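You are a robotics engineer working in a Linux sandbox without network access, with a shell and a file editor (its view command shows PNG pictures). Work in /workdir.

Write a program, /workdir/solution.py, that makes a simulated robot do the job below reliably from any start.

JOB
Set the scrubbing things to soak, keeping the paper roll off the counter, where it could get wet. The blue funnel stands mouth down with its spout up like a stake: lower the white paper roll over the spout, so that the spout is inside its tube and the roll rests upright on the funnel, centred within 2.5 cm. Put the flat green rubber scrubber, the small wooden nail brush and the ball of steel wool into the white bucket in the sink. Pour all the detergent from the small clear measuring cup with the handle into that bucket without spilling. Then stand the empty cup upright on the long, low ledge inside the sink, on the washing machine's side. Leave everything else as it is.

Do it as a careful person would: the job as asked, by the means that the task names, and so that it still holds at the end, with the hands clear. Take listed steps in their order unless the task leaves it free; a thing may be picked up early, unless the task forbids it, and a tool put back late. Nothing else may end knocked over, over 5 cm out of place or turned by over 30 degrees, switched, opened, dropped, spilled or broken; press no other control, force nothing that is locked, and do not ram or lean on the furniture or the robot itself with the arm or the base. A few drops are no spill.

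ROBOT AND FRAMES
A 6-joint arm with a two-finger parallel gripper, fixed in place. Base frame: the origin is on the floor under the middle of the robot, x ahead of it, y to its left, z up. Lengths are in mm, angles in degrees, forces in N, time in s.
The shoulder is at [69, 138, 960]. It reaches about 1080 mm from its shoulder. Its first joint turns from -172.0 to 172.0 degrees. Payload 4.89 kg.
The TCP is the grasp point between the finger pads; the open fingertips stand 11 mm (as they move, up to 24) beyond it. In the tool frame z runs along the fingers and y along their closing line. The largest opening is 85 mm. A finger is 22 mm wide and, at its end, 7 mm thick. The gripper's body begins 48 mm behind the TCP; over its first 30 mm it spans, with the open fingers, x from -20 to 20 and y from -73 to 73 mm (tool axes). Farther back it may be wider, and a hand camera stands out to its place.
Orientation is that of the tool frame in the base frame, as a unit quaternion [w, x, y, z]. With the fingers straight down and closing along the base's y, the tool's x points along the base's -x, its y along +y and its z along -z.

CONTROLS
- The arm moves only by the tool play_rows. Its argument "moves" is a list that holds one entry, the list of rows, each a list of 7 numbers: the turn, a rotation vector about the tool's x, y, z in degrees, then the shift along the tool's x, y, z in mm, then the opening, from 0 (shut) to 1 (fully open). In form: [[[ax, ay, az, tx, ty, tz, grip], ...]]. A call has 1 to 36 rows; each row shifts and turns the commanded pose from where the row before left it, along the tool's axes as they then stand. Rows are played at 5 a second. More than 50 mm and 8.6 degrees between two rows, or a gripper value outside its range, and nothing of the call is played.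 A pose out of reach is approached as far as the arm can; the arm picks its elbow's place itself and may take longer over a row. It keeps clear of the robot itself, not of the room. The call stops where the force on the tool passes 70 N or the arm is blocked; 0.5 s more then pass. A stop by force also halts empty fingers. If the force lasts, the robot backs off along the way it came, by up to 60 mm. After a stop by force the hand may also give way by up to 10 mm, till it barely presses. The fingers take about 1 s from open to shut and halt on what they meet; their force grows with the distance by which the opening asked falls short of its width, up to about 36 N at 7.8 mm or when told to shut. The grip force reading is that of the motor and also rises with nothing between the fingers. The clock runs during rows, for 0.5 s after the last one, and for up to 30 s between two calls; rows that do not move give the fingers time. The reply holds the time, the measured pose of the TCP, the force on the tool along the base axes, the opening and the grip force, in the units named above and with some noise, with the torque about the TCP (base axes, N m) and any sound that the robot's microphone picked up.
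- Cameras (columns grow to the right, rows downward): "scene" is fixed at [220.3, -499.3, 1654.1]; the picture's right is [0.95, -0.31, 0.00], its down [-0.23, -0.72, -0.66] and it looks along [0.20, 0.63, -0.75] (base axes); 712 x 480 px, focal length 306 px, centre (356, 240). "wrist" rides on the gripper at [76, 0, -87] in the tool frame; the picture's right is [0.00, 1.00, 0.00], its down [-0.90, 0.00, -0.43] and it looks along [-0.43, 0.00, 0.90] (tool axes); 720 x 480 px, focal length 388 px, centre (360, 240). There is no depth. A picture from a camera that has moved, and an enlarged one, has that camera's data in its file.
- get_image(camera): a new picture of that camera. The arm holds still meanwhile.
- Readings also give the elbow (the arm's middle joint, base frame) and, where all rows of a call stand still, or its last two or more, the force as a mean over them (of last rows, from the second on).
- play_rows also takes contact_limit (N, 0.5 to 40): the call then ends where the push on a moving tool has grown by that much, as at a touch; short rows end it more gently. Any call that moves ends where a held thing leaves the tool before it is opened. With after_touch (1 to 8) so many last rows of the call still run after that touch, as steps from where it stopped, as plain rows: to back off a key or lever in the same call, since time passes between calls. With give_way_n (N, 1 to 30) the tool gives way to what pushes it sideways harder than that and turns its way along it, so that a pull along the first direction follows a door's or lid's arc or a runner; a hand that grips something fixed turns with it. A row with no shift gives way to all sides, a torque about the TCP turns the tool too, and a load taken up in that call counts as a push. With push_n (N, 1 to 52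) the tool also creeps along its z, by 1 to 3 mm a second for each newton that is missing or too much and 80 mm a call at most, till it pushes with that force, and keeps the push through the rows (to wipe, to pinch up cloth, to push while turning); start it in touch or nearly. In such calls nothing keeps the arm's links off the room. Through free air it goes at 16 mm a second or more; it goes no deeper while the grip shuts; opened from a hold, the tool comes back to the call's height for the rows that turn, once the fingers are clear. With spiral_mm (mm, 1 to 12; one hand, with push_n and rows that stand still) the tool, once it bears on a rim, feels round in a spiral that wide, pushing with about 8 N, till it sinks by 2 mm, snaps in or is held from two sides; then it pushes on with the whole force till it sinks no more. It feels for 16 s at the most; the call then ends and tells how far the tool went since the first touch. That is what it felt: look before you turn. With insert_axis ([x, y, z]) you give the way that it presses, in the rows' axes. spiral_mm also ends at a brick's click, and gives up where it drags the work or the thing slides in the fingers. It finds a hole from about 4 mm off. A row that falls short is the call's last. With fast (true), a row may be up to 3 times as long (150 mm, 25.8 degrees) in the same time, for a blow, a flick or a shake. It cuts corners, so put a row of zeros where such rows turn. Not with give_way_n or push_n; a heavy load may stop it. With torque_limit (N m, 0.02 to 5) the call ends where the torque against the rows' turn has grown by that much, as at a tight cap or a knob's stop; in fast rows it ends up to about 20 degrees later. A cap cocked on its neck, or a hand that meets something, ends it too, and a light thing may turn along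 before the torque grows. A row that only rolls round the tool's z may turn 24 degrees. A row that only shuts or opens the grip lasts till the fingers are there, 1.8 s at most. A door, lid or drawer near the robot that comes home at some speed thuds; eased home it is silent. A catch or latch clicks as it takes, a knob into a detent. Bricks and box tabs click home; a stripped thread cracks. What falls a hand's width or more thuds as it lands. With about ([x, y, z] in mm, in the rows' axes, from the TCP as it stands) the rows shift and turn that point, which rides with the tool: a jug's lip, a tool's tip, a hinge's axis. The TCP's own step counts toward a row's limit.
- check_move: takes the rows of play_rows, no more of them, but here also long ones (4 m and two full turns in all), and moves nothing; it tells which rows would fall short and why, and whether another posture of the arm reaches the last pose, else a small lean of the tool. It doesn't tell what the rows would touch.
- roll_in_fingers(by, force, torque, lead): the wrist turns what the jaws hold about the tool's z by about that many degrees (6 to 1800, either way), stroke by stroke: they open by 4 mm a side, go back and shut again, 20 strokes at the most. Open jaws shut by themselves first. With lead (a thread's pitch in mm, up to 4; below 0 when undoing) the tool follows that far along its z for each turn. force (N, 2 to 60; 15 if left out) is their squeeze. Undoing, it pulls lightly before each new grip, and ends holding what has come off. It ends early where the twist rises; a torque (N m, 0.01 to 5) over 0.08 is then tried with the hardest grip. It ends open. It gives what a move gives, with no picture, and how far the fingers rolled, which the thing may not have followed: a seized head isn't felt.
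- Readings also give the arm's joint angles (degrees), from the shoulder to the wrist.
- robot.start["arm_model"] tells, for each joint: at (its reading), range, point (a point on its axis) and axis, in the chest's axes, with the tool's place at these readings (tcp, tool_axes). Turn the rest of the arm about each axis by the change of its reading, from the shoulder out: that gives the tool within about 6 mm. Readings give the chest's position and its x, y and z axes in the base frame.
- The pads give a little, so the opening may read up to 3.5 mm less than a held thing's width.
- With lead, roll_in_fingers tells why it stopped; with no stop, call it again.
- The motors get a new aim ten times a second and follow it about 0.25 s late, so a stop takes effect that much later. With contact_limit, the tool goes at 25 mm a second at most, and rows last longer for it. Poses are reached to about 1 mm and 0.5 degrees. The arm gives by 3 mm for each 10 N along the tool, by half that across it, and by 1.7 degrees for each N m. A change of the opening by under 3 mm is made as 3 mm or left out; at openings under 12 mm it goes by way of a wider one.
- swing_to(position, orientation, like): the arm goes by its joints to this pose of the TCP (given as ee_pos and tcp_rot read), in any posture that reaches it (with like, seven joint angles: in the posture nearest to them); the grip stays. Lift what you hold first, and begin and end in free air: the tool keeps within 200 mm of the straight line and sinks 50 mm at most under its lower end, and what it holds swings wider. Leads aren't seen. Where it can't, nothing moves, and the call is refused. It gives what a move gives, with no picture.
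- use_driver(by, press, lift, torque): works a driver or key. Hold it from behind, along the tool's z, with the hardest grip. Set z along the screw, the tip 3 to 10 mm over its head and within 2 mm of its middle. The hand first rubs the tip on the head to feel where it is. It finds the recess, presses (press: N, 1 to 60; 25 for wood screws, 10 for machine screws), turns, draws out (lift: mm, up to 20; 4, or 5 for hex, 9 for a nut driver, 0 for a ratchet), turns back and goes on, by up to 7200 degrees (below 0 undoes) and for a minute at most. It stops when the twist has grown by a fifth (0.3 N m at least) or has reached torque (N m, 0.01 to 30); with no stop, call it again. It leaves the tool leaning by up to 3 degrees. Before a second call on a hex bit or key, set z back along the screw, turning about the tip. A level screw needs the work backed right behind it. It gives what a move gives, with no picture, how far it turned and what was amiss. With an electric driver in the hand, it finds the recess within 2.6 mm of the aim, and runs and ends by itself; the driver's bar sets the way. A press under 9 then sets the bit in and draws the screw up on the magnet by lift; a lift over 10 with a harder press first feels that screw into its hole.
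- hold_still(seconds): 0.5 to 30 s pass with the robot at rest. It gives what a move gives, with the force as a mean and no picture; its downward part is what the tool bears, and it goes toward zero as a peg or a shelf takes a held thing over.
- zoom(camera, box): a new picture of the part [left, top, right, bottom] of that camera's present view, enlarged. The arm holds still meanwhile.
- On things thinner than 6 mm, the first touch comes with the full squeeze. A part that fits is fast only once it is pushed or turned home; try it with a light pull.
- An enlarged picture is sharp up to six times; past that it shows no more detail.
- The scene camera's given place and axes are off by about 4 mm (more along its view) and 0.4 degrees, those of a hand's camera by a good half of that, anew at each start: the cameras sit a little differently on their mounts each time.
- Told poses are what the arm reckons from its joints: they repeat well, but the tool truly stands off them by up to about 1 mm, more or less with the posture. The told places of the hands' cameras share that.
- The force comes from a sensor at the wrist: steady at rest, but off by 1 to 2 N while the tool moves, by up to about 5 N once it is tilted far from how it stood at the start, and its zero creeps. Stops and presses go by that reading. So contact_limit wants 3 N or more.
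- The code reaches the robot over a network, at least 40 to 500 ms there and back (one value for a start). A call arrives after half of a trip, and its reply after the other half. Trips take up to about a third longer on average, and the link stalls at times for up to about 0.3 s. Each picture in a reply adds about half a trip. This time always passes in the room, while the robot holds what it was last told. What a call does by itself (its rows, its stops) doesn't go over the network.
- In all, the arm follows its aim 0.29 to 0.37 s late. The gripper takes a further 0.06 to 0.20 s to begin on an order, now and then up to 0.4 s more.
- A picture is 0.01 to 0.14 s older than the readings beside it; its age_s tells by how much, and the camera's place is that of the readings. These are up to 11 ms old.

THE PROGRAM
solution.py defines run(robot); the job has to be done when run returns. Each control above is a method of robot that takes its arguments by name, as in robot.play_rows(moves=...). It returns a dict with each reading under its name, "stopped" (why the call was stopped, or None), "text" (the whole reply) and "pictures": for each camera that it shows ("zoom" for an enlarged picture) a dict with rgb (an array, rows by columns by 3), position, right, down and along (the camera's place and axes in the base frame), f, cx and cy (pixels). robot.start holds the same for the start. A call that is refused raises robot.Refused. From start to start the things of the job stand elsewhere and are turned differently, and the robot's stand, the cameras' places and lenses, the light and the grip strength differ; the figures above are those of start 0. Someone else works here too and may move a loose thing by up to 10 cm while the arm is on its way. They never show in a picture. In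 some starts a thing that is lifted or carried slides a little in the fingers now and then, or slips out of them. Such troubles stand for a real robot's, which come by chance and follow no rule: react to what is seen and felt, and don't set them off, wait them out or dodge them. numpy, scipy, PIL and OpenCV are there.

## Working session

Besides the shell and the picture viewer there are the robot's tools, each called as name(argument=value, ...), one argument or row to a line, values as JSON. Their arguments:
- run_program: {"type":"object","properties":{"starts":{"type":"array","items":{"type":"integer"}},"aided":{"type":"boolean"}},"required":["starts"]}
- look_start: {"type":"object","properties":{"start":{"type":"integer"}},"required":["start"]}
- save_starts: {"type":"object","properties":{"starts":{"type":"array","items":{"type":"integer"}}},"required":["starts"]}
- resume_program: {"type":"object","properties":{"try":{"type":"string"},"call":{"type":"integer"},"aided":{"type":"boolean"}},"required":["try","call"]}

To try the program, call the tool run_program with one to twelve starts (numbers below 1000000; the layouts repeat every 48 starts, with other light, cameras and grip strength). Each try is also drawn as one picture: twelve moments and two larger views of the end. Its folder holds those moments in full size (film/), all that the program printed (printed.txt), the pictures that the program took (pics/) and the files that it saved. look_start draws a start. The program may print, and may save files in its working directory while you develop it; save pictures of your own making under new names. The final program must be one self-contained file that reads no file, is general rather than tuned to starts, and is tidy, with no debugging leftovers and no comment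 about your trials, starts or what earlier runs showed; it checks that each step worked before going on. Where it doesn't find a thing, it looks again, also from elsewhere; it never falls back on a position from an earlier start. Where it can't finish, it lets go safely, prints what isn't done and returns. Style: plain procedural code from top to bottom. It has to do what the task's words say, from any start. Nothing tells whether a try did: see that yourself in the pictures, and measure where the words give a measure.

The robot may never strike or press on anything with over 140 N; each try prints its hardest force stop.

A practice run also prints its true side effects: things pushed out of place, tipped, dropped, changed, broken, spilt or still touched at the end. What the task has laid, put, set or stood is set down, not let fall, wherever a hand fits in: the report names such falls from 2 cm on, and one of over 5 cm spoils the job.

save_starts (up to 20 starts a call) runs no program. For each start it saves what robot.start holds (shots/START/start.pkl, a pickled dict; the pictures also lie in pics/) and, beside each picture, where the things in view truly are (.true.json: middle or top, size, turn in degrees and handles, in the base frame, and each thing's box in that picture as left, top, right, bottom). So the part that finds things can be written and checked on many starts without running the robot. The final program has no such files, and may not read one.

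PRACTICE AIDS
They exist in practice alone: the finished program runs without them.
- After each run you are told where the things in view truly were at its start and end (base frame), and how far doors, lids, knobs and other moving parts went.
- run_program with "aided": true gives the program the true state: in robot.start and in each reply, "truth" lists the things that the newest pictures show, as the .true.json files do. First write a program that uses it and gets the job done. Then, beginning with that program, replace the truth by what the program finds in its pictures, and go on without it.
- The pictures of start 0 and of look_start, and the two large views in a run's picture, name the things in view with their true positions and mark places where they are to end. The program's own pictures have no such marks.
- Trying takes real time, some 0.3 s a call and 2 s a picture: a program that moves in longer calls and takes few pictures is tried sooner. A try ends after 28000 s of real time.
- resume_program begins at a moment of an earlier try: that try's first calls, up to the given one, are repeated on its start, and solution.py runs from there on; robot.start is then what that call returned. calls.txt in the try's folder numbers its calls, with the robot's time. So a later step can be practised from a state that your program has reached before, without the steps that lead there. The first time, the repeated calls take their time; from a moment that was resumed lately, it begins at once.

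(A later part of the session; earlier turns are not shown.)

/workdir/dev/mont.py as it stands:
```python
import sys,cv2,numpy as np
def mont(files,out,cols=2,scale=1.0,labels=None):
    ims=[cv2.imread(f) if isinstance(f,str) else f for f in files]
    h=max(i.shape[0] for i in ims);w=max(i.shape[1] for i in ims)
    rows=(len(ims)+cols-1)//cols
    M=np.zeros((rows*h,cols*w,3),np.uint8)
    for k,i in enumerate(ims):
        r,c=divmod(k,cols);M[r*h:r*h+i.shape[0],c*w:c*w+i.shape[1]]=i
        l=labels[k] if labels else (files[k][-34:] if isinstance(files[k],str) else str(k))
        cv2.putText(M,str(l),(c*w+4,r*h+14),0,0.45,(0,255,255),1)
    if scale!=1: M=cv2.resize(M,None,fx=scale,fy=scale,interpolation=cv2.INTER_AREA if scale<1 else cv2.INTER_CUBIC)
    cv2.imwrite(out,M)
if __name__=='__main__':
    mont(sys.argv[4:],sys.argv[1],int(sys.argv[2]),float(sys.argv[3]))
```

run_program(
  starts=[2016,2019,2023,2026,2029,2033,2037,2040,2045,2048,2056,2057],
)

```text
start 2016: the program ran to its end; ended at 389 s after 164 calls; force stops 0; side effects: none; picture: runs/069_start2016/film.png
truly, at the start (base frame, mm): kitchen roll middle [451.0, -331.0, 1029.0], turned 13.0 degrees; funnel middle [608.0, -353.0, 976.0], turned -3.0 degrees; silicone scrubber middle [884.0, 294.0, 935.0], turned -90.0 degrees; bucket middle [653.0, 108.0, 751.0], turned -84.0 degrees; nail brush middle [430.0, 361.0, 931.0], turned -171.0 degrees; steel scourer middle [572.0, 378.0, 931.0], turned 60.0 degrees; measuring cup middle [707.0, 420.0, 957.0], turned -13.0 degrees; sink ledge top [600.0, -208.0, 828.0], turned -90.0 degrees
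truly, at the end (base frame, mm): kitchen roll middle [600.0, -352.0, 1086.0], turned 14.0 degrees; funnel middle [608.0, -352.0, 976.0], turned -3.0 degrees; silicone scrubber middle [612.0, 81.0, 633.0], turned 156.0 degrees; bucket middle [653.0, 108.0, 751.0], turned -84.0 degrees; nail brush middle [618.0, 197.0, 643.0], turned 138.0 degrees; steel scourer middle [699.0, 131.0, 643.0], turned 121.0 degrees; measuring cup middle [600.0, -197.0, 871.0], turned 44.0 degrees; sink ledge top [600.0, -208.0, 828.0], turned -90.0 degrees; swivel spout middle [814.0, 88.0, 1019.0], turned to 35.5 degrees (shut -35.0, open 60.0); bucket handle middle [667.0, -27.0, 886.0], turned to -0.0 degrees (shut 0.0, open 164.0); night light middle [664.0, 480.0, 1216.0], turned 0.0 degrees; cold tap handle middle [877.0, 75.0, 969.0], turned to 0.0 degrees (shut 0.0, open 80.0); hand soap pump middle [775.0, -186.0, 976.0], slid to -0.0 (shut 0.0, open 9.0)
truly, parts that move: hand soap pump slides from 0 (shut) to 9 (open) mm: -0 at the start, -0 to -0 on the way, -0 at the end; castile soap pump slides from 0 (shut) to 9 (open) mm: -0 at the start, -0 to -0 on the way, -0 at the end; swivel spout turns from -35 (shut) to 60 (open) degrees: 35.5 at the start, 35.5 to 35.5 on the way, 35.5 at the end; cold tap handle turns from 0 (shut) to 80 (open) degrees: 0 at the start, 0 to 0 on the way, 0 at the end; bucket handle turns from 0 (shut) to 164 (open) degrees: -0 at the start, -0 to -0 on the way, -0 at the end; hot tap handle turns from 0 (shut) to 80 (open) degrees: 0 at the start, 0 to 0 on the way, 0 at the end; soil level dial turns from 0 (shut) to 114 (open) degrees: 76 at the start, 76 to 76 on the way, 76 at the end; wash temperature dial turns from 0 (shut) to 114 (open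) degrees: 76 at the start, 76 to 76 on the way, 76 at the end

start 2019: the program ran to its end; ended at 425 s after 168 calls; force stops 0; side effects: none; picture: runs/069_start2019/film.png
truly, at the start (base frame, mm): kitchen roll middle [492.0, -327.0, 1029.0], turned -126.0 degrees; funnel middle [741.0, -293.0, 976.0], turned -11.0 degrees; silicone scrubber middle [885.0, 344.0, 935.0], turned -90.0 degrees; bucket middle [653.0, 129.0, 751.0], turned -84.0 degrees; nail brush middle [406.0, 471.0, 931.0], turned -126.0 degrees; steel scourer middle [557.0, 463.0, 931.0], turned 6.0 degrees; measuring cup middle [845.0, 472.0, 957.0], turned 130.0 degrees; sink ledge top [600.0, -158.0, 828.0], turned -90.0 degrees
truly, at the end (base frame, mm): kitchen roll middle [729.0, -295.0, 1085.0], turned -131.0 degrees; funnel middle [739.0, -297.0, 976.0], turned -11.0 degrees; silicone scrubber middle [620.0, 193.0, 633.0], turned 158.0 degrees; bucket middle [653.0, 129.0, 751.0], turned -84.0 degrees; nail brush middle [648.0, 101.0, 643.0], turned 70.0 degrees; steel scourer middle [599.0, 179.0, 657.0], turned 110.0 degrees; measuring cup middle [600.0, -152.0, 871.0], turned -134.0 degrees; sink ledge top [600.0, -158.0, 828.0], turned -90.0 degrees; swivel spout middle [814.0, 137.0, 1019.0], turned to 35.5 degrees (shut -35.0, open 60.0); bucket handle middle [667.0, -6.0, 886.0], turned to -0.0 degrees (shut 0.0, open 164.0); cold tap handle middle [877.0, 125.0, 969.0], turned to 0.0 degrees (shut 0.0, open 80.0)
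truly, parts that move: hand soap pump slides from 0 (shut) to 9 (open) mm: -0 at the start, -0 to -0 on the way, -0 at the end; castile soap pump slides from 0 (shut) to 9 (open) mm: -0 at the start, -0 to -0 on the way, -0 at the end; soil level dial turns from 0 (shut) to 114 (open) degrees: 76 at the start, 76 to 76 on the way, 76 at the end; swivel spout turns from -35 (shut) to 60 (open) degrees: 35.5 at the start, 35.5 to 35.5 on the way, 35.5 at the end; cold tap handle turns from 0 (shut) to 80 (open) degrees: 0 at the start, 0 to 0 on the way, 0 at the end; hot tap handle turns from 0 (shut) to 80 (open) degrees: 0 at the start, 0 to 0 on the way, 0 at the end; bucket handle turns from 0 (shut) to 164 (open) degrees: -0 at the start, -0 to -0 on the way, -0 at the end; wash temperature dial turns from 0 (shut) to 114 (open) degrees: 76 at the start, 76 to 76 on the way, 76 at the end

start 2023: the program ran to its end; ended at 362 s after 147 calls; force stops 0; side effects: none; picture: runs/069_start2023/film.png
truly, at the start (base frame, mm): kitchen roll middle [546.0, -352.0, 1029.0], turned 35.0 degrees; funnel middle [731.0, -353.0, 976.0], turned -87.0 degrees; silicone scrubber middle [935.0, 294.0, 935.0], turned -90.0 degrees; bucket middle [703.0, 79.0, 751.0], turned -84.0 degrees; nail brush middle [503.0, 353.0, 931.0], turned 19.0 degrees; steel scourer middle [642.0, 426.0, 931.0], turned -130.0 degrees; measuring cup middle [876.0, 419.0, 957.0], turned -139.0 degrees; sink ledge top [650.0, -208.0, 828.0], turned -90.0 degrees
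truly, at the end (base frame, mm): kitchen roll middle [731.0, -349.0, 1085.0], turned 33.0 degrees; funnel middle [733.0, -358.0, 976.0], turned -87.0 degrees; silicone scrubber middle [657.0, 122.0, 633.0], turned 156.0 degrees; bucket middle [703.0, 79.0, 751.0], turned -84.0 degrees; nail brush middle [716.0, 60.0, 643.0], turned -91.0 degrees; steel scourer middle [652.0, 131.0, 657.0], turned 28.0 degrees; measuring cup middle [654.0, -200.0, 871.0], turned 45.0 degrees; sink ledge top [650.0, -208.0, 828.0], turned -90.0 degrees; swivel spout middle [864.0, 87.0, 1019.0], turned to 35.5 degrees (shut -35.0, open 60.0); bucket handle middle [717.0, -56.0, 886.0], turned to -0.0 degrees (shut 0.0, open 164.0); cold tap handle middle [927.0, 75.0, 969.0], turned to 0.0 degrees (shut 0.0, open 80.0)
truly, parts that move: hand soap pump slides from 0 (shut) to 9 (open) mm: -0 at the start, -0 to -0 on the way, -0 at the end; castile soap pump slides from 0 (shut) to 9 (open) mm: -0 at the start, -0 to -0 on the way, -0 at the end; swivel spout turns from -35 (shut) to 60 (open) degrees: 35.5 at the start, 35.5 to 35.5 on the way, 35.5 at the end; cold tap handle turns from 0 (shut) to 80 (open) degrees: 0 at the start, 0 to 0 on the way, 0 at the end; bucket handle turns from 0 (shut) to 164 (open) degrees: -0 at the start, -0 to -0 on the way, -0 at the end; hot tap handle turns from 0 (shut) to 80 (open) degrees: 0 at the start, 0 to 0 on the way, 0 at the end; soil level dial turns from 0 (shut) to 114 (open) degrees: 76 at the start, 76 to 76 on the way, 76 at the end; wash temperature dial turns from 0 (shut) to 114 (open) degrees: 76 at the start, 76 to 76 on the way, 76 at the end

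start 2026: the program ran to its end; ended at 357 s after 148 calls; force stops 0; side effects: none; picture: runs/069_start2026/film.png
truly, at the start (base frame, mm): kitchen roll middle [585.0, 19.0, 1029.0], turned -38.0 degrees; funnel middle [787.0, 157.0, 976.0], turned -139.0 degrees; silicone scrubber middle [453.0, 798.0, 935.0], turned -45.0 degrees; bucket middle [429.0, 470.0, 751.0], turned -39.0 degrees; nail brush middle [105.0, 585.0, 931.0], turned -30.0 degrees; steel scourer middle [175.0, 655.0, 931.0], turned 44.0 degrees; measuring cup middle [202.0, 759.0, 957.0], turned 99.0 degrees; sink ledge top [607.0, 242.0, 828.0], turned -45.0 degrees; night light middle [165.0, 774.0, 1216.0], turned 45.0 degrees
truly, at the end (base frame, mm): kitchen roll middle [799.0, 167.0, 1086.0], turned -37.0 degrees; funnel middle [792.0, 155.0, 976.0], turned -139.0 degrees; silicone scrubber middle [407.0, 430.0, 633.0], turned -158.0 degrees; bucket middle [429.0, 470.0, 751.0], turned -39.0 degrees; nail brush middle [383.0, 524.0, 643.0], turned -33.0 degrees; steel scourer middle [464.0, 419.0, 644.0], turned 29.0 degrees; measuring cup middle [600.0, 248.0, 871.0], turned -97.0 degrees; sink ledge top [607.0, 242.0, 828.0], turned -45.0 degrees; swivel spout middle [549.0, 602.0, 1019.0], turned to 35.5 degrees (shut -35.0, open 60.0); bucket handle middle [535.0, 384.0, 886.0], turned to -0.0 degrees (shut 0.0, open 164.0); night light middle [165.0, 774.0, 1216.0], turned 45.0 degrees; cold tap handle middle [602.0, 638.0, 969.0], turned to 0.0 degrees (shut 0.0, open 80.0)
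truly, parts that move: hand soap pump slides from 0 (shut) to 9 (open) mm: -0 at the start, -0 to -0 on the way, -0 at the end; castile soap pump slides from 0 (shut) to 9 (open) mm: -0 at the start, -0 to -0 on the way, -0 at the end; swivel spout turns from -35 (shut) to 60 (open) degrees: 35.5 at the start, 35.5 to 35.5 on the way, 35.5 at the end; cold tap handle turns from 0 (shut) to 80 (open) degrees: 0 at the start, 0 to 0 on the way, 0 at the end; hot tap handle turns from 0 (shut) to 80 (open) degrees: 0 at the start, 0 to 0 on the way, 0 at the end; bucket handle turns from 0 (shut) to 164 (open) degrees: -0 at the start, -0 to -0 on the way, -0 at the end; soil level dial turns from 0 (shut) to 114 (open) degrees: 76 at the start, 76 to 76 on the way, 76 at the end; wash temperature dial turns from 0 (shut) to 114 (open) degrees: 76 at the start, 76 to 76 on the way, 76 at the end

start 2029: the program ran to its end; ended at 435 s after 183 calls; force stops 0; side effects: none; picture: runs/069_start2029/film.png
truly, at the start (base frame, mm): kitchen roll middle [448.0, -392.0, 1029.0], turned 89.0 degrees; funnel middle [738.0, -358.0, 976.0], turned -62.0 degrees; silicone scrubber middle [884.0, 294.0, 935.0], turned -90.0 degrees; bucket middle [653.0, 106.0, 751.0], turned -84.0 degrees; nail brush middle [465.0, 442.0, 931.0], turned 21.0 degrees; steel scourer middle [586.0, 416.0, 931.0], turned -163.0 degrees; measuring cup middle [686.0, 446.0, 957.0], turned -56.0 degrees; sink ledge top [600.0, -208.0, 828.0], turned -90.0 degrees; night light middle [664.0, 480.0, 1216.0], turned 0.0 degrees
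truly, at the end (base frame, mm): kitchen roll middle [737.0, -345.0, 1086.0], turned 101.0 degrees; funnel middle [740.0, -359.0, 976.0], turned -61.0 degrees; silicone scrubber middle [615.0, 79.0, 633.0], turned 156.0 degrees; bucket middle [653.0, 106.0, 751.0], turned -84.0 degrees; nail brush middle [624.0, 203.0, 643.0], turned -150.0 degrees; steel scourer middle [655.0, 87.0, 657.0], turned -3.0 degrees; measuring cup middle [597.0, -201.0, 871.0], turned 124.0 degrees; sink ledge top [600.0, -208.0, 828.0], turned -90.0 degrees; swivel spout middle [814.0, 88.0, 1019.0], turned to 35.5 degrees (shut -35.0, open 60.0); bucket handle middle [667.0, -29.0, 886.0], turned to -0.0 degrees (shut 0.0, open 164.0); night light middle [664.0, 480.0, 1216.0], turned 0.0 degrees; cold tap handle middle [877.0, 75.0, 969.0], turned to 0.0 degrees (shut 0.0, open 80.0); hand soap pump middle [775.0, -188.0, 976.0], slid to -0.0 (shut 0.0, open 9.0)
truly, parts that move: hand soap pump slides from 0 (shut) to 9 (open) mm: -0 at the start, -0 to -0 on the way, -0 at the end; castile soap pump slides from 0 (shut) to 9 (open) mm: -0 at the start, -0 to -0 on the way, -0 at the end; swivel spout turns from -35 (shut) to 60 (open) degrees: 35.5 at the start, 35.5 to 35.5 on the way, 35.5 at the end; cold tap handle turns from 0 (shut) to 80 (open) degrees: 0 at the start, 0 to 0 on the way, 0 at the end; hot tap handle turns from 0 (shut) to 80 (open) degrees: 0 at the start, 0 to 0 on the way, 0 at the end; bucket handle turns from 0 (shut) to 164 (open) degrees: -0 at the start, -0 to -0 on the way, -0 at the end; soil level dial turns from 0 (shut) to 114 (open) degrees: 76 at the start, 76 to 76 on the way, 76 at the end; wash temperature dial turns from 0 (shut) to 114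 (open) degrees: 76 at the start, 76 to 76 on the way, 76 at the end
trouble: no clear way

start 2033: the program ran to its end; ended at 353 s after 149 calls; force stops 0; side effects: none; picture: runs/069_start2033/film.png
truly, at the start (base frame, mm): kitchen roll middle [11.0, -537.0, 1029.0], turned -133.0 degrees; funnel middle [155.0, -672.0, 976.0], turned 117.0 degrees; silicone scrubber middle [798.0, -382.0, 935.0], turned -135.0 degrees; bucket middle [500.0, -352.0, 751.0], turned -129.0 degrees; nail brush middle [551.0, 32.0, 931.0], turned 11.0 degrees; steel scourer middle [714.0, -93.0, 931.0], turned 107.0 degrees; measuring cup middle [845.0, -265.0, 957.0], turned 169.0 degrees; sink ledge top [242.0, -536.0, 828.0], turned -135.0 degrees; hand soap pump middle [378.0, -647.0, 976.0], slid to -0.0 (shut 0.0, open 9.0); bucket handle middle [414.0, -458.0, 886.0], turned to -0.0 degrees (shut 0.0, open 164.0)
truly, at the end (base frame, mm): kitchen roll middle [154.0, -682.0, 1086.0], turned -72.0 degrees; funnel middle [153.0, -676.0, 976.0], turned 117.0 degrees; silicone scrubber middle [471.0, -320.0, 633.0], turned 112.0 degrees; bucket middle [500.0, -352.0, 751.0], turned -129.0 degrees; nail brush middle [552.0, -266.0, 644.0], turned 108.0 degrees; steel scourer middle [477.0, -367.0, 651.0], turned -76.0 degrees; measuring cup middle [246.0, -532.0, 871.0], turned 1.0 degrees; sink ledge top [242.0, -536.0, 828.0], turned -135.0 degrees; swivel spout middle [603.0, -478.0, 1019.0], turned to 35.5 degrees (shut -35.0, open 60.0); bucket handle middle [414.0, -458.0, 886.0], turned to -0.0 degrees (shut 0.0, open 164.0); night light middle [774.0, -94.0, 1216.0], turned -45.0 degrees; cold tap handle middle [638.0, -531.0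, 969.0], turned to 0.0 degrees (shut 0.0, open 80.0); hand soap pump middle [378.0, -647.0, 976.0], slid to -0.0 (shut 0.0, open 9.0); outlet test button middle [782.0, -85.0, 1168.0], slid to -0.0 (shut 0.0, open 2.0)
truly, parts that move: hand soap pump slides from 0 (shut) to 9 (open) mm: -0 at the start, -0 to -0 on the way, -0 at the end; bucket handle turns from 0 (shut) to 164 (open) degrees: -0 at the start, -0 to -0 on the way, -0 at the end; castile soap pump slides from 0 (shut) to 9 (open) mm: -0 at the start, -0 to -0 on the way, -0 at the end; swivel spout turns from -35 (shut) to 60 (open) degrees: 35.5 at the start, 35.5 to 35.5 on the way, 35.5 at the end; cold tap handle turns from 0 (shut) to 80 (open) degrees: 0 at the start, 0 to 0 on the way, 0 at the end; hot tap handle turns from 0 (shut) to 80 (open) degrees: 0 at the start, 0 to 0 on the way, 0 at the end; outlet test button slides from 0 (shut) to 2 (open) mm: -0 at the start, -0 to -0 on the way, -0 at the end; soil level dial turns from 0 (shut) to 114 (open) degrees: 76 at the start, 76 to 76 on the way, 76 at the end

start 2037: the program ran to its end; ended at 412 s after 168 calls; force stops 0; side effects: none; picture: runs/069_start2037/film.png
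truly, at the start (base frame, mm): kitchen roll middle [613.0, 89.0, 1029.0], turned 128.0 degrees; funnel middle [893.0, 379.0, 976.0], turned 104.0 degrees; silicone scrubber middle [417.0, 834.0, 935.0], turned -45.0 degrees; bucket middle [405.0, 518.0, 751.0], turned -39.0 degrees; nail brush middle [68.0, 599.0, 931.0], turned 98.0 degrees; steel scourer middle [193.0, 761.0, 931.0], turned -34.0 degrees; measuring cup middle [317.0, 919.0, 957.0], turned 13.0 degrees; sink ledge top [571.0, 277.0, 828.0], turned -45.0 degrees
truly, at the end (base frame, mm): kitchen roll middle [892.0, 363.0, 1085.0], turned 128.0 degrees; funnel middle [896.0, 375.0, 976.0], turned 104.0 degrees; silicone scrubber middle [342.0, 504.0, 633.0], turned 144.0 degrees; bucket middle [405.0, 518.0, 751.0], turned -39.0 degrees; nail brush middle [350.0, 582.0, 643.0], turned 15.0 degrees; steel scourer middle [435.0, 509.0, 643.0], turned -113.0 degrees; measuring cup middle [567.0, 286.0, 871.0], turned 90.0 degrees; sink ledge top [571.0, 277.0, 828.0], turned -45.0 degrees; swivel spout middle [514.0, 638.0, 1019.0], turned to 35.5 degrees (shut -35.0, open 60.0); bucket handle middle [511.0, 432.0, 886.0], turned to -0.0 degrees (shut 0.0, open 164.0); night light middle [130.0, 809.0, 1216.0], turned 45.0 degrees; cold tap handle middle [566.0, 673.0, 969.0], turned to 0.0 degrees (shut 0.0, open 80.0)
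truly, parts that move: hand soap pump slides from 0 (shut) to 9 (open) mm: -0 at the start, -0 to -0 on the way, -0 at the end; castile soap pump slides from 0 (shut) to 9 (open) mm: -0 at the start, -0 to -0 on the way, -0 at the end; swivel spout turns from -35 (shut) to 60 (open) degrees: 35.5 at the start, 35.5 to 35.5 on the way, 35.5 at the end; cold tap handle turns from 0 (shut) to 80 (open) degrees: 0 at the start, 0 to 0 on the way, 0 at the end; bucket handle turns from 0 (shut) to 164 (open) degrees: -0 at the start, -0 to -0 on the way, -0 at the end; hot tap handle turns from 0 (shut) to 80 (open) degrees: 0 at the start, 0 to 0 on the way, 0 at the end; wash temperature dial turns from 0 (shut) to 114 (open) degrees: 76 at the start, 76 to 76 on the way, 76 at the end; soil level dial turns from 0 (shut) to 114 (open) degrees: 76 at the start, 76 to 76 on the way, 76 at the end

start 2040: the program ran to its end; ended at 428 s after 160 calls; force stops 0; side effects: none; picture: runs/069_start2040/film.png
truly, at the start (base frame, mm): kitchen roll middle [113.0, -628.0, 1029.0], turned -56.0 degrees; funnel middle [235.0, -768.0, 976.0], turned -34.0 degrees; silicone scrubber middle [834.0, -417.0, 935.0], turned -135.0 degrees; bucket middle [535.0, -387.0, 751.0], turned -129.0 degrees; nail brush middle [535.0, -22.0, 931.0], turned -131.0 degrees; steel scourer middle [747.0, -129.0, 931.0], turned -111.0 degrees; measuring cup middle [889.0, -305.0, 957.0], turned -33.0 degrees; sink ledge top [277.0, -571.0, 828.0], turned -135.0 degrees; night light middle [809.0, -130.0, 1216.0], turned -45.0 degrees
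truly, at the end (base frame, mm): kitchen roll middle [223.0, -769.0, 1085.0], turned 115.0 degrees; funnel middle [231.0, -775.0, 976.0], turned -35.0 degrees; silicone scrubber middle [541.0, -336.0, 633.0], turned 116.0 degrees; bucket middle [535.0, -387.0, 751.0], turned -129.0 degrees; nail brush middle [601.0, -343.0, 654.0], turned -135.0 degrees; steel scourer middle [516.0, -407.0, 643.0], turned 70.0 degrees; measuring cup middle [287.0, -567.0, 871.0], turned -170.0 degrees; sink ledge top [277.0, -571.0, 828.0], turned -135.0 degrees; swivel spout middle [638.0, -514.0, 1019.0], turned to 35.5 degrees (shut -35.0, open 60.0); bucket handle middle [450.0, -494.0, 886.0], turned to -0.0 degrees (shut 0.0, open 164.0); night light middle [809.0, -130.0, 1216.0], turned -45.0 degrees; cold tap handle middle [673.0, -567.0, 969.0], turned to 0.0 degrees (shut 0.0, open 80.0); hand soap pump middle [414.0, -682.0, 976.0], slid to -0.0 (shut 0.0, open 9.0)
truly, parts that move: hand soap pump slides from 0 (shut) to 9 (open) mm: -0 at the start, -0 to -0 on the way, -0 at the end; castile soap pump slides from 0 (shut) to 9 (open) mm: -0 at the start, -0 to -0 on the way, -0 at the end; swivel spout turns from -35 (shut) to 60 (open) degrees: 35.5 at the start, 35.5 to 35.5 on the way, 35.5 at the end; cold tap handle turns from 0 (shut) to 80 (open) degrees: 0 at the start, 0 to 0 on the way, 0 at the end; bucket handle turns from 0 (shut) to 164 (open) degrees: -0 at the start, -0 to -0 on the way, -0 at the end; hot tap handle turns from 0 (shut) to 80 (open) degrees: 0 at the start, 0 to 0 on the way, 0 at the end; soil level dial turns from 0 (shut) to 114 (open) degrees: 76 at the start, 76 to 76 on the way, 76 at the end; wash temperature dial turns from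 0 (shut) to 114 (open) degrees: 76 at the start, 76 to 76 on the way, 76 at the end

start 2045: the program ran to its end; ended at 428 s after 170 calls; force stops 0; side effects: none; picture: runs/069_start2045/film.png
truly, at the start (base frame, mm): kitchen roll middle [585.0, 100.0, 1029.0], turned 120.0 degrees; funnel middle [744.0, 216.0, 976.0], turned 95.0 degrees; silicone scrubber middle [417.0, 834.0, 935.0], turned -45.0 degrees; bucket middle [391.0, 503.0, 751.0], turned -39.0 degrees; nail brush middle [18.0, 544.0, 931.0], turned 165.0 degrees; steel scourer middle [127.0, 748.0, 931.0], turned 7.0 degrees; measuring cup middle [322.0, 910.0, 957.0], turned 148.0 degrees; sink ledge top [571.0, 277.0, 828.0], turned -45.0 degrees; night light middle [130.0, 809.0, 1216.0], turned 45.0 degrees
truly, at the end (base frame, mm): kitchen roll middle [747.0, 204.0, 1085.0], turned 125.0 degrees; funnel middle [744.0, 216.0, 976.0], turned 95.0 degrees; silicone scrubber middle [383.0, 453.0, 633.0], turned -159.0 degrees; bucket middle [391.0, 503.0, 751.0], turned -39.0 degrees; nail brush middle [293.0, 521.0, 643.0], turned 99.0 degrees; steel scourer middle [357.0, 540.0, 643.0], turned -5.0 degrees; measuring cup middle [597.0, 308.0, 871.0], turned 1.0 degrees; sink ledge top [571.0, 277.0, 828.0], turned -45.0 degrees; swivel spout middle [514.0, 638.0, 1019.0], turned to 35.5 degrees (shut -35.0, open 60.0); bucket handle middle [497.0, 418.0, 886.0], turned to -0.0 degrees (shut 0.0, open 164.0); night light middle [130.0, 809.0, 1216.0], turned 45.0 degrees; cold tap handle middle [567.0, 673.0, 969.0], turned to 0.0 degrees (shut 0.0, open 80.0)
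truly, parts that move: hand soap pump slides from 0 (shut) to 9 (open) mm: -0 at the start, -0 to -0 on the way, -0 at the end; castile soap pump slides from 0 (shut) to 9 (open) mm: -0 at the start, -0 to -0 on the way, -0 at the end; swivel spout turns from -35 (shut) to 60 (open) degrees: 35.5 at the start, 35.5 to 35.5 on the way, 35.5 at the end; cold tap handle turns from 0 (shut) to 80 (open) degrees: 0 at the start, 0 to 0 on the way, 0 at the end; bucket handle turns from 0 (shut) to 164 (open) degrees: -0 at the start, -0 to -0 on the way, -0 at the end; hot tap handle turns from 0 (shut) to 80 (open) degrees: 0 at the start, 0 to 0 on the way, 0 at the end; soil level dial turns from 0 (shut) to 114 (open) degrees: 76 at the start, 76 to 76 on the way, 76 at the end; wash temperature dial turns from 0 (shut) to 114 (open) degrees: 76 at the start, 76 to 76 on the way, 76 at the end

start 2048: the program ran to its end; ended at 467 s after 180 calls; force stops 0; side effects: none; picture: runs/069_start2048/film.png
truly, at the start (base frame, mm): kitchen roll middle [435.0, -389.0, 1029.0], turned -160.0 degrees; funnel middle [897.0, -372.0, 976.0], turned -107.0 degrees; silicone scrubber middle [884.0, 294.0, 935.0], turned -90.0 degrees; bucket middle [653.0, 108.0, 751.0], turned -84.0 degrees; nail brush middle [485.0, 409.0, 931.0], turned 25.0 degrees; steel scourer middle [666.0, 390.0, 931.0], turned 12.0 degrees; measuring cup middle [890.0, 392.0, 957.0], turned 134.0 degrees; sink ledge top [600.0, -208.0, 828.0], turned -90.0 degrees
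truly, at the end (base frame, mm): kitchen roll middle [898.0, -356.0, 1085.0], turned -166.0 degrees; funnel middle [896.0, -372.0, 976.0], turned -107.0 degrees; silicone scrubber middle [605.0, 143.0, 633.0], turned 152.0 degrees; bucket middle [652.0, 108.0, 751.0], turned -84.0 degrees; nail brush middle [656.0, 85.0, 643.0], turned -110.0 degrees; steel scourer middle [664.0, 200.0, 643.0], turned -52.0 degrees; measuring cup middle [603.0, -200.0, 871.0], turned -134.0 degrees; sink ledge top [600.0, -208.0, 828.0], turned -90.0 degrees; swivel spout middle [814.0, 88.0, 1019.0], turned to 35.5 degrees (shut -35.0, open 60.0); bucket handle middle [667.0, -27.0, 886.0], turned to -0.0 degrees (shut 0.0, open 164.0); cold tap handle middle [877.0, 75.0, 969.0], turned to 0.0 degrees (shut 0.0, open 80.0); hand soap pump middle [775.0, -186.0, 976.0], slid to -0.0 (shut 0.0, open 9.0)
truly, parts that move: hand soap pump slides from 0 (shut) to 9 (open) mm: -0 at the start, -0 to -0 on the way, -0 at the end; castile soap pump slides from 0 (shut) to 9 (open) mm: -0 at the start, -0 to -0 on the way, -0 at the end; swivel spout turns from -35 (shut) to 60 (open) degrees: 35.5 at the start, 35.5 to 35.5 on the way, 35.5 at the end; cold tap handle turns from 0 (shut) to 80 (open) degrees: 0 at the start, 0 to 0 on the way, 0 at the end; bucket handle turns from 0 (shut) to 164 (open) degrees: -0 at the start, -0 to -0 on the way, -0 at the end; hot tap handle turns from 0 (shut) to 80 (open) degrees: 0 at the start, 0 to 0 on the way, 0 at the end; soil level dial turns from 0 (shut) to 114 (open) degrees: 76 at the start, 76 to 76 on the way, 76 at the end; wash temperature dial turns from 0 (shut) to 114 (open) degrees: 76 at the start, 76 to 76 on the way, 76 at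 the end

start 2056: the program ran to its end; ended at 423 s after 177 calls; force stops 0; side effects: none; picture: runs/069_start2056/film.png
truly, at the start (base frame, mm): kitchen roll middle [672.0, -461.0, 1029.0], turned 134.0 degrees; funnel middle [825.0, -459.0, 976.0], turned -91.0 degrees; silicone scrubber middle [985.0, 194.0, 935.0], turned -90.0 degrees; bucket middle [731.0, -21.0, 751.0], turned -84.0 degrees; nail brush middle [514.0, 350.0, 931.0], turned -162.0 degrees; steel scourer middle [702.0, 275.0, 931.0], turned -120.0 degrees; measuring cup middle [857.0, 299.0, 957.0], turned 140.0 degrees; sink ledge top [700.0, -308.0, 828.0], turned -90.0 degrees; night light middle [764.0, 380.0, 1216.0], turned 0.0 degrees
truly, at the end (base frame, mm): kitchen roll middle [819.0, -447.0, 1086.0], turned 134.0 degrees; funnel middle [825.0, -459.0, 976.0], turned -91.0 degrees; silicone scrubber middle [686.0, 35.0, 633.0], turned 102.0 degrees; bucket middle [731.0, -21.0, 751.0], turned -84.0 degrees; nail brush middle [704.0, 64.0, 656.0], turned -45.0 degrees; steel scourer middle [692.0, -28.0, 643.0], turned -56.0 degrees; measuring cup middle [701.0, -299.0, 871.0], turned -134.0 degrees; sink ledge top [700.0, -308.0, 828.0], turned -90.0 degrees; swivel spout middle [914.0, -13.0, 1019.0], turned to 35.5 degrees (shut -35.0, open 60.0); bucket handle middle [745.0, -156.0, 886.0], turned to -0.0 degrees (shut 0.0, open 164.0); cold tap handle middle [977.0, -25.0, 969.0], turned to 0.0 degrees (shut 0.0, open 80.0)
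truly, parts that move: hand soap pump slides from 0 (shut) to 9 (open) mm: -0 at the start, -0 to -0 on the way, -0 at the end; swivel spout turns from -35 (shut) to 60 (open) degrees: 35.5 at the start, 35.5 to 35.5 on the way, 35.5 at the end; cold tap handle turns from 0 (shut) to 80 (open) degrees: 0 at the start, 0 to 0 on the way, 0 at the end; bucket handle turns from 0 (shut) to 164 (open) degrees: -0 at the start, -0 to -0 on the way, -0 at the end; hot tap handle turns from 0 (shut) to 80 (open) degrees: 0 at the start, 0 to 0 on the way, 0 at the end; castile soap pump slides from 0 (shut) to 9 (open) mm: -0 at the start, -0 to -0 on the way, -0 at the end; soil level dial turns from 0 (shut) to 114 (open) degrees: 76 at the start, 76 to 76 on the way, 76 at the end; wash temperature dial turns from 0 (shut) to 114 (open) degrees: 76 at the start, 76 to 76 on the way, 76 at the end

start 2057: the program ran to its end; ended at 428 s after 156 calls; force stops 0; side effects: none; picture: runs/069_start2057/film.png
truly, at the start (base frame, mm): kitchen roll middle [77.0, -639.0, 1029.0], turned 125.0 degrees; funnel middle [212.0, -778.0, 976.0], turned -5.0 degrees; silicone scrubber middle [798.0, -453.0, 935.0], turned -135.0 degrees; bucket middle [482.0, -441.0, 751.0], turned -129.0 degrees; nail brush middle [561.0, -26.0, 931.0], turned 95.0 degrees; steel scourer middle [634.0, -113.0, 931.0], turned 71.0 degrees; measuring cup middle [752.0, -235.0, 957.0], turned 68.0 degrees; sink ledge top [242.0, -607.0, 828.0], turned -135.0 degrees; night light middle [774.0, -165.0, 1216.0], turned -45.0 degrees
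truly, at the end (base frame, mm): kitchen roll middle [204.0, -782.0, 1085.0], turned -65.0 degrees; funnel middle [211.0, -787.0, 976.0], turned -5.0 degrees; silicone scrubber middle [522.0, -380.0, 633.0], turned -28.0 degrees; bucket middle [482.0, -441.0, 751.0], turned -129.0 degrees; nail brush middle [490.0, -353.0, 653.0], turned 120.0 degrees; steel scourer middle [423.0, -414.0, 643.0], turned -48.0 degrees; measuring cup middle [248.0, -602.0, 871.0], turned 180.0 degrees; sink ledge top [242.0, -607.0, 828.0], turned -135.0 degrees; swivel spout middle [603.0, -549.0, 1019.0], turned to 35.5 degrees (shut -35.0, open 60.0); bucket handle middle [396.0, -547.0, 886.0], turned to -0.0 degrees (shut 0.0, open 164.0); cold tap handle middle [638.0, -602.0, 969.0], turned to 0.0 degrees (shut 0.0, open 80.0)
truly, parts that move: hand soap pump slides from 0 (shut) to 9 (open) mm: -0 at the start, -0 to -0 on the way, -0 at the end; castile soap pump slides from 0 (shut) to 9 (open) mm: -0 at the start, -0 to -0 on the way, -0 at the end; swivel spout turns from -35 (shut) to 60 (open) degrees: 35.5 at the start, 35.5 to 35.5 on the way, 35.5 at the end; cold tap handle turns from 0 (shut) to 80 (open) degrees: 0 at the start, 0 to 0 on the way, 0 at the end; hot tap handle turns from 0 (shut) to 80 (open) degrees: 0 at the start, 0 to 0 on the way, 0 at the end; bucket handle turns from 0 (shut) to 164 (open) degrees: -0 at the start, -0 to -0 on the way, -0 at the end; soil level dial turns from 0 (shut) to 114 (open) degrees: 76 at the start, 76 to 76 on the way, 76 at the end
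```

```bash
cd /workdir; cd dev && python3 - <<'E'
import glob,cv2,numpy as np
from mont import mont
ims=[]
for s in (2016, 2019, 2023, 2026, 2029, 2033, 2037, 2040, 2045, 2048, 2056, 2057):
    fs=sorted(glob.glob(f'/workdir/runs/069_start{s}/pics/*_wrist.png'))
    a=cv2.resize(cv2.imread(fs[-1]),(720,480))[90:330,240:480]
    b=cv2.resize(cv2.imread(fs[-3]),(720,480))[120:450,195:525]
    im=np.hstack([cv2.resize(a,(330,330),interpolation=cv2.INTER_CUBIC),b]); cv2.putText(im,str(s),(10,30),0,.9,(0,255,255),2); ims.append(im)
    print(s,repr(open(f'/workdir/runs/069_start{s}/printed.txt').read()))
mont(ims,'/workdir/tmp/m.png',3,.8)
E
```

```text
2016 ''
2019 ''
2023 ''
2026 ''
2029 'trouble: no clear way\n'
2033 ''
2037 ''
2040 ''
2045 ''
2048 ''
2056 ''
2057 ''
```

View /workdir/tmp/m.png

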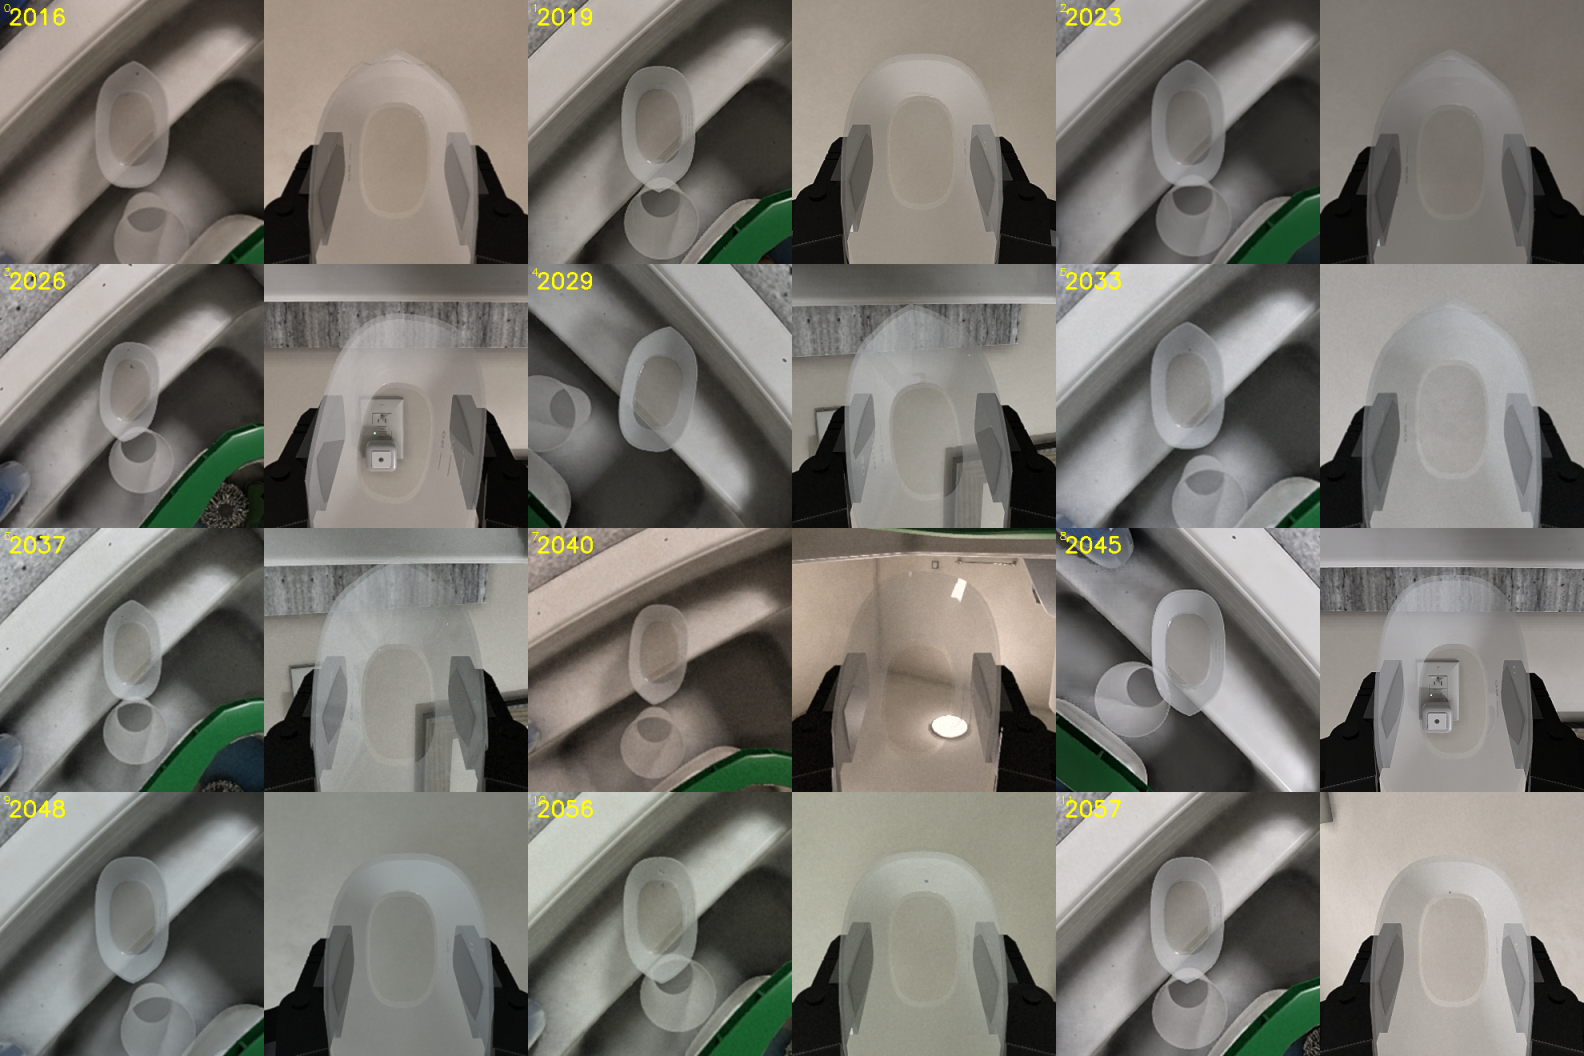

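View /workdir/runs/069_start2045/film.png

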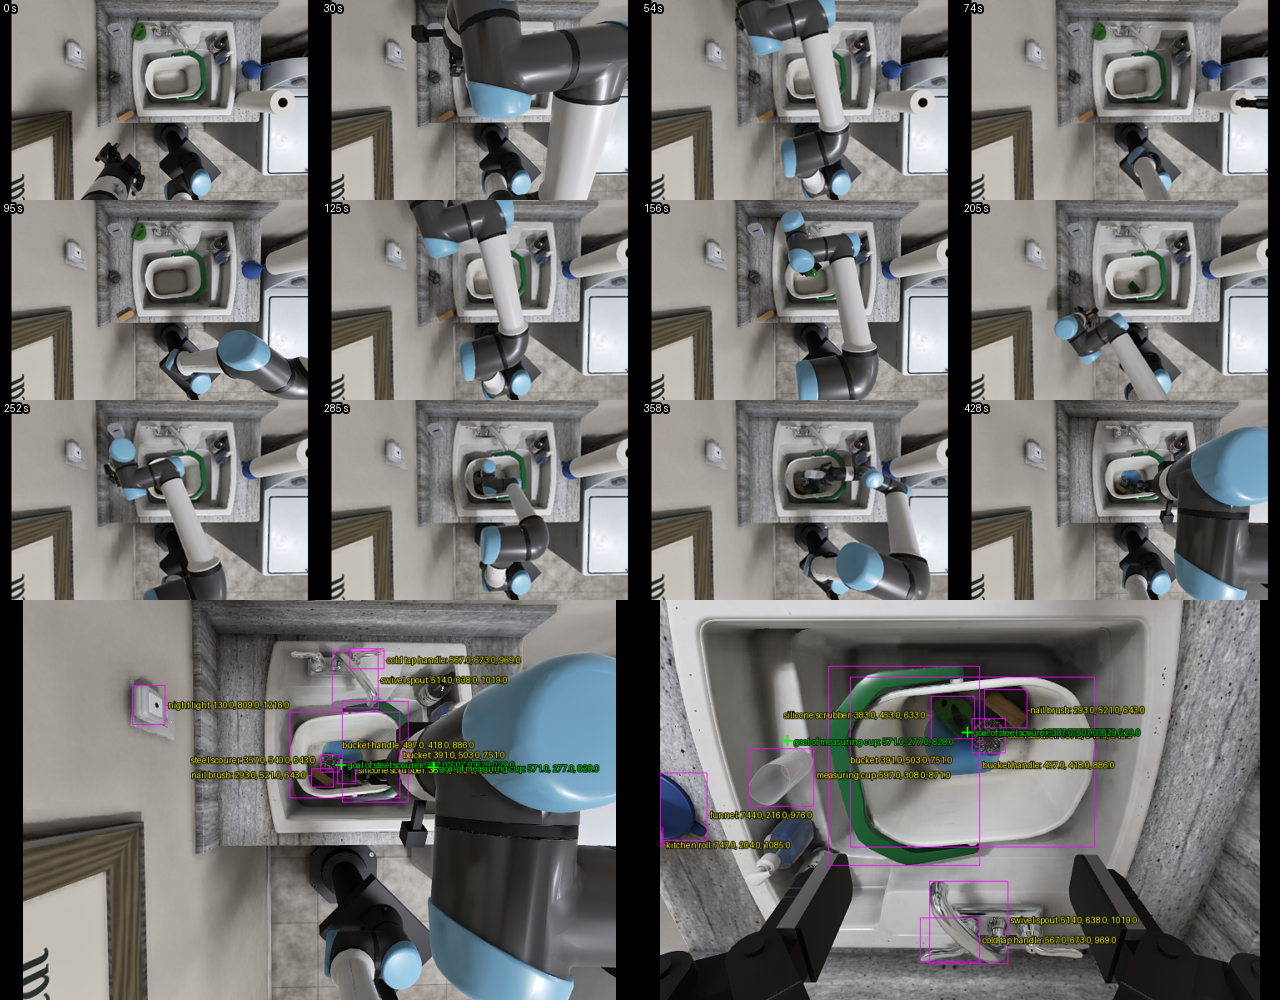

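```bash
cd /workdir && cmp solution.py runs/069_start2016/solution.py && echo same && grep -c "open(\|pickle\|imwrite\|truth" solution.py; for r in runs/061_*; do echo $r $(grep "true tilt" $r/printed.txt | tail -1 | cut -c1-60); done; sed -n '/^def straighten/,/^def soak/p' solution.py | head -90; sed -n '/^def roll_/,+22p' solution.py | head -5
```

```text
same
0
runs/061_start39 . true tilt 1 errs [-2 -1 0] lean 2
runs/061_start40 . true tilt 1 errs [-2 0 0] lean 35
runs/061_start41 . true tilt 2 errs [-1 -1 1] lean 24
runs/061_start9 . true tilt 3 errs [-1 1 -1] lean 31
def straighten_roll():
    """Take the roll's wall loosely between the fingers and guide its top to over its foot."""
    choice = roll_grips()
    ends = shift(place(S.things["roll"])) @ turn(Z, choice.spins) @ choice.grips[:, None]
    choice.bias = choice.bias[:, None] + 20 * ~unbroken(ends[:, :, None] @ shift(0, 0, [0, -70]), LEEWAY)
    reach_for("roll", choice)
    set_opening(ROLL_WALL)
    leaning, S.things["roll"] = S.things["roll"], shift(place(S.things["roll"]))
    glide(S.things["roll"] @ inverse(leaning) @ S.pose, SLOW)
    set_opening(ROLL_WALL + 10)


def stand_roll():
    """Lower the roll over the funnel's spout and see that it rests there upright."""
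    if not roll_is_seated():
        find("funnel")
    find("roll")
    if not roll_is_seated():
        take("roll", roll_grips(), funnel_cost)
        lower_roll(go_over("funnel", lambda: funnel_ways(S.grip), CAREFUL))
        let_go()
        S.things["roll"] = shift(*moved(S.things["roll"], [ROLL_HEIGHT * Z])[0, :2], SEAT)
        check_roll()
    for _ in range(3):
        if tilt(S.things["roll"]) > UPRIGHT:
            straighten_roll()
            check_roll()
    S.things["berth"] = S.things["roll"]
    S.placed |= {"roll", "funnel"}
    if tilt(S.things["roll"]) > 2 * UPRIGHT:
        raise Hopeless("the roll leans on the funnel")


def pile(points, margin):
    """How high the things in the bucket may lie under each group of points (N, M, 3)."""
    height = np.zeros(len(points))
    for name in S.placed & set(SCRUBBING):
        half_x, half_y, radius, _, top = SLABS[name][0]
        u, v, _ = np.moveaxis(moved(inverse(S.things[name]), points), -1, 0)
        height += top * (rounded(u, v, half_x, half_y, radius).min(1) < margin)
    return height


def ways_to_floor(u, v, yaw, lean, sway):
    """Ways that bring the held thing to places on the bucket's floor, and their costs."""
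    turns = hand(yaw, lean, sway)
    load, tips = moved(turns, S.load[:, :3]), lowest_tip(turns, S.width)
    spots = moved(S.things["bucket"], np.c_[u, v, 0 * u])
    poses = shift(spots - load.mean(1) * [1, 1, 0]) @ turns
    under = moved(poses, np.vstack([S.load[:, :3], tip_corners(S.width)]))
    height = pile(under, -8) - np.minimum(load[..., 2].min(1) - 2, tips[:, 2])
    directions = Z - poses[:, :3, 2]
    ways = ways_in(shift(0, 0, BUCKET_FLOOR + 4 + height) @ poses, directions / norm(directions)[:, None], 350, 12)
    settling = height + load.mean(1)[:, 2] - SLABS[S.held][0][4] / 2
    bias = (settling / 15) ** 2 + (pile(under, 8) / 14) ** 2 / 2 - (S.held != "wool") * norm(np.c_[u, v]) / 100
    return ways, rate(ways, 2 * SLABS[S.held][0][1] + 10, S.load, SCRUBBING, bias, least=2)


def bucket_ways():
    """The same for a coarse choice of places and leans, and then a fine one about the best."""
    coarse = np.array(grid(np.arange(-70, 71, 35), (-35, 0, 35), np.arange(0, 360, 30), np.arange(-24, 25, 12),
                           (-14, 0, 14)))
    best = coarse[:, cheapest(ways_to_floor(*coarse)[1], 10)]
    fine = np.array(grid((-15, 0, 15), (-12, 0, 12), (-12, 0, 12), (-5, 0, 5), (-5, 0, 5)))
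    return ways_to_floor(*np.hstack([coarse[:, :1]] + [fine + column[:, None] for column in best.T]))


def in_bucket(pose):
    x, y, z = place(inverse(S.things["bucket"]) @ pose)
    return z < BUCKET_RIM - 100 and rounded(x, y, 140, 103, 50) < 0


def soak(name):
def roll_edges(eye):
    """The edges that the roll shows to an eye in its own frame: points and their tangents."""
    paper, tube = ROLL_RADIUS - 1, TUBE_RADIUS + 0.5
    half = np.degrees(np.arccos(min(paper / norm(eye[:2]), 1)))
    feet = paper * turn(Z, heading(eye) + np.array([half, -half]))[:, :3, 0]
```

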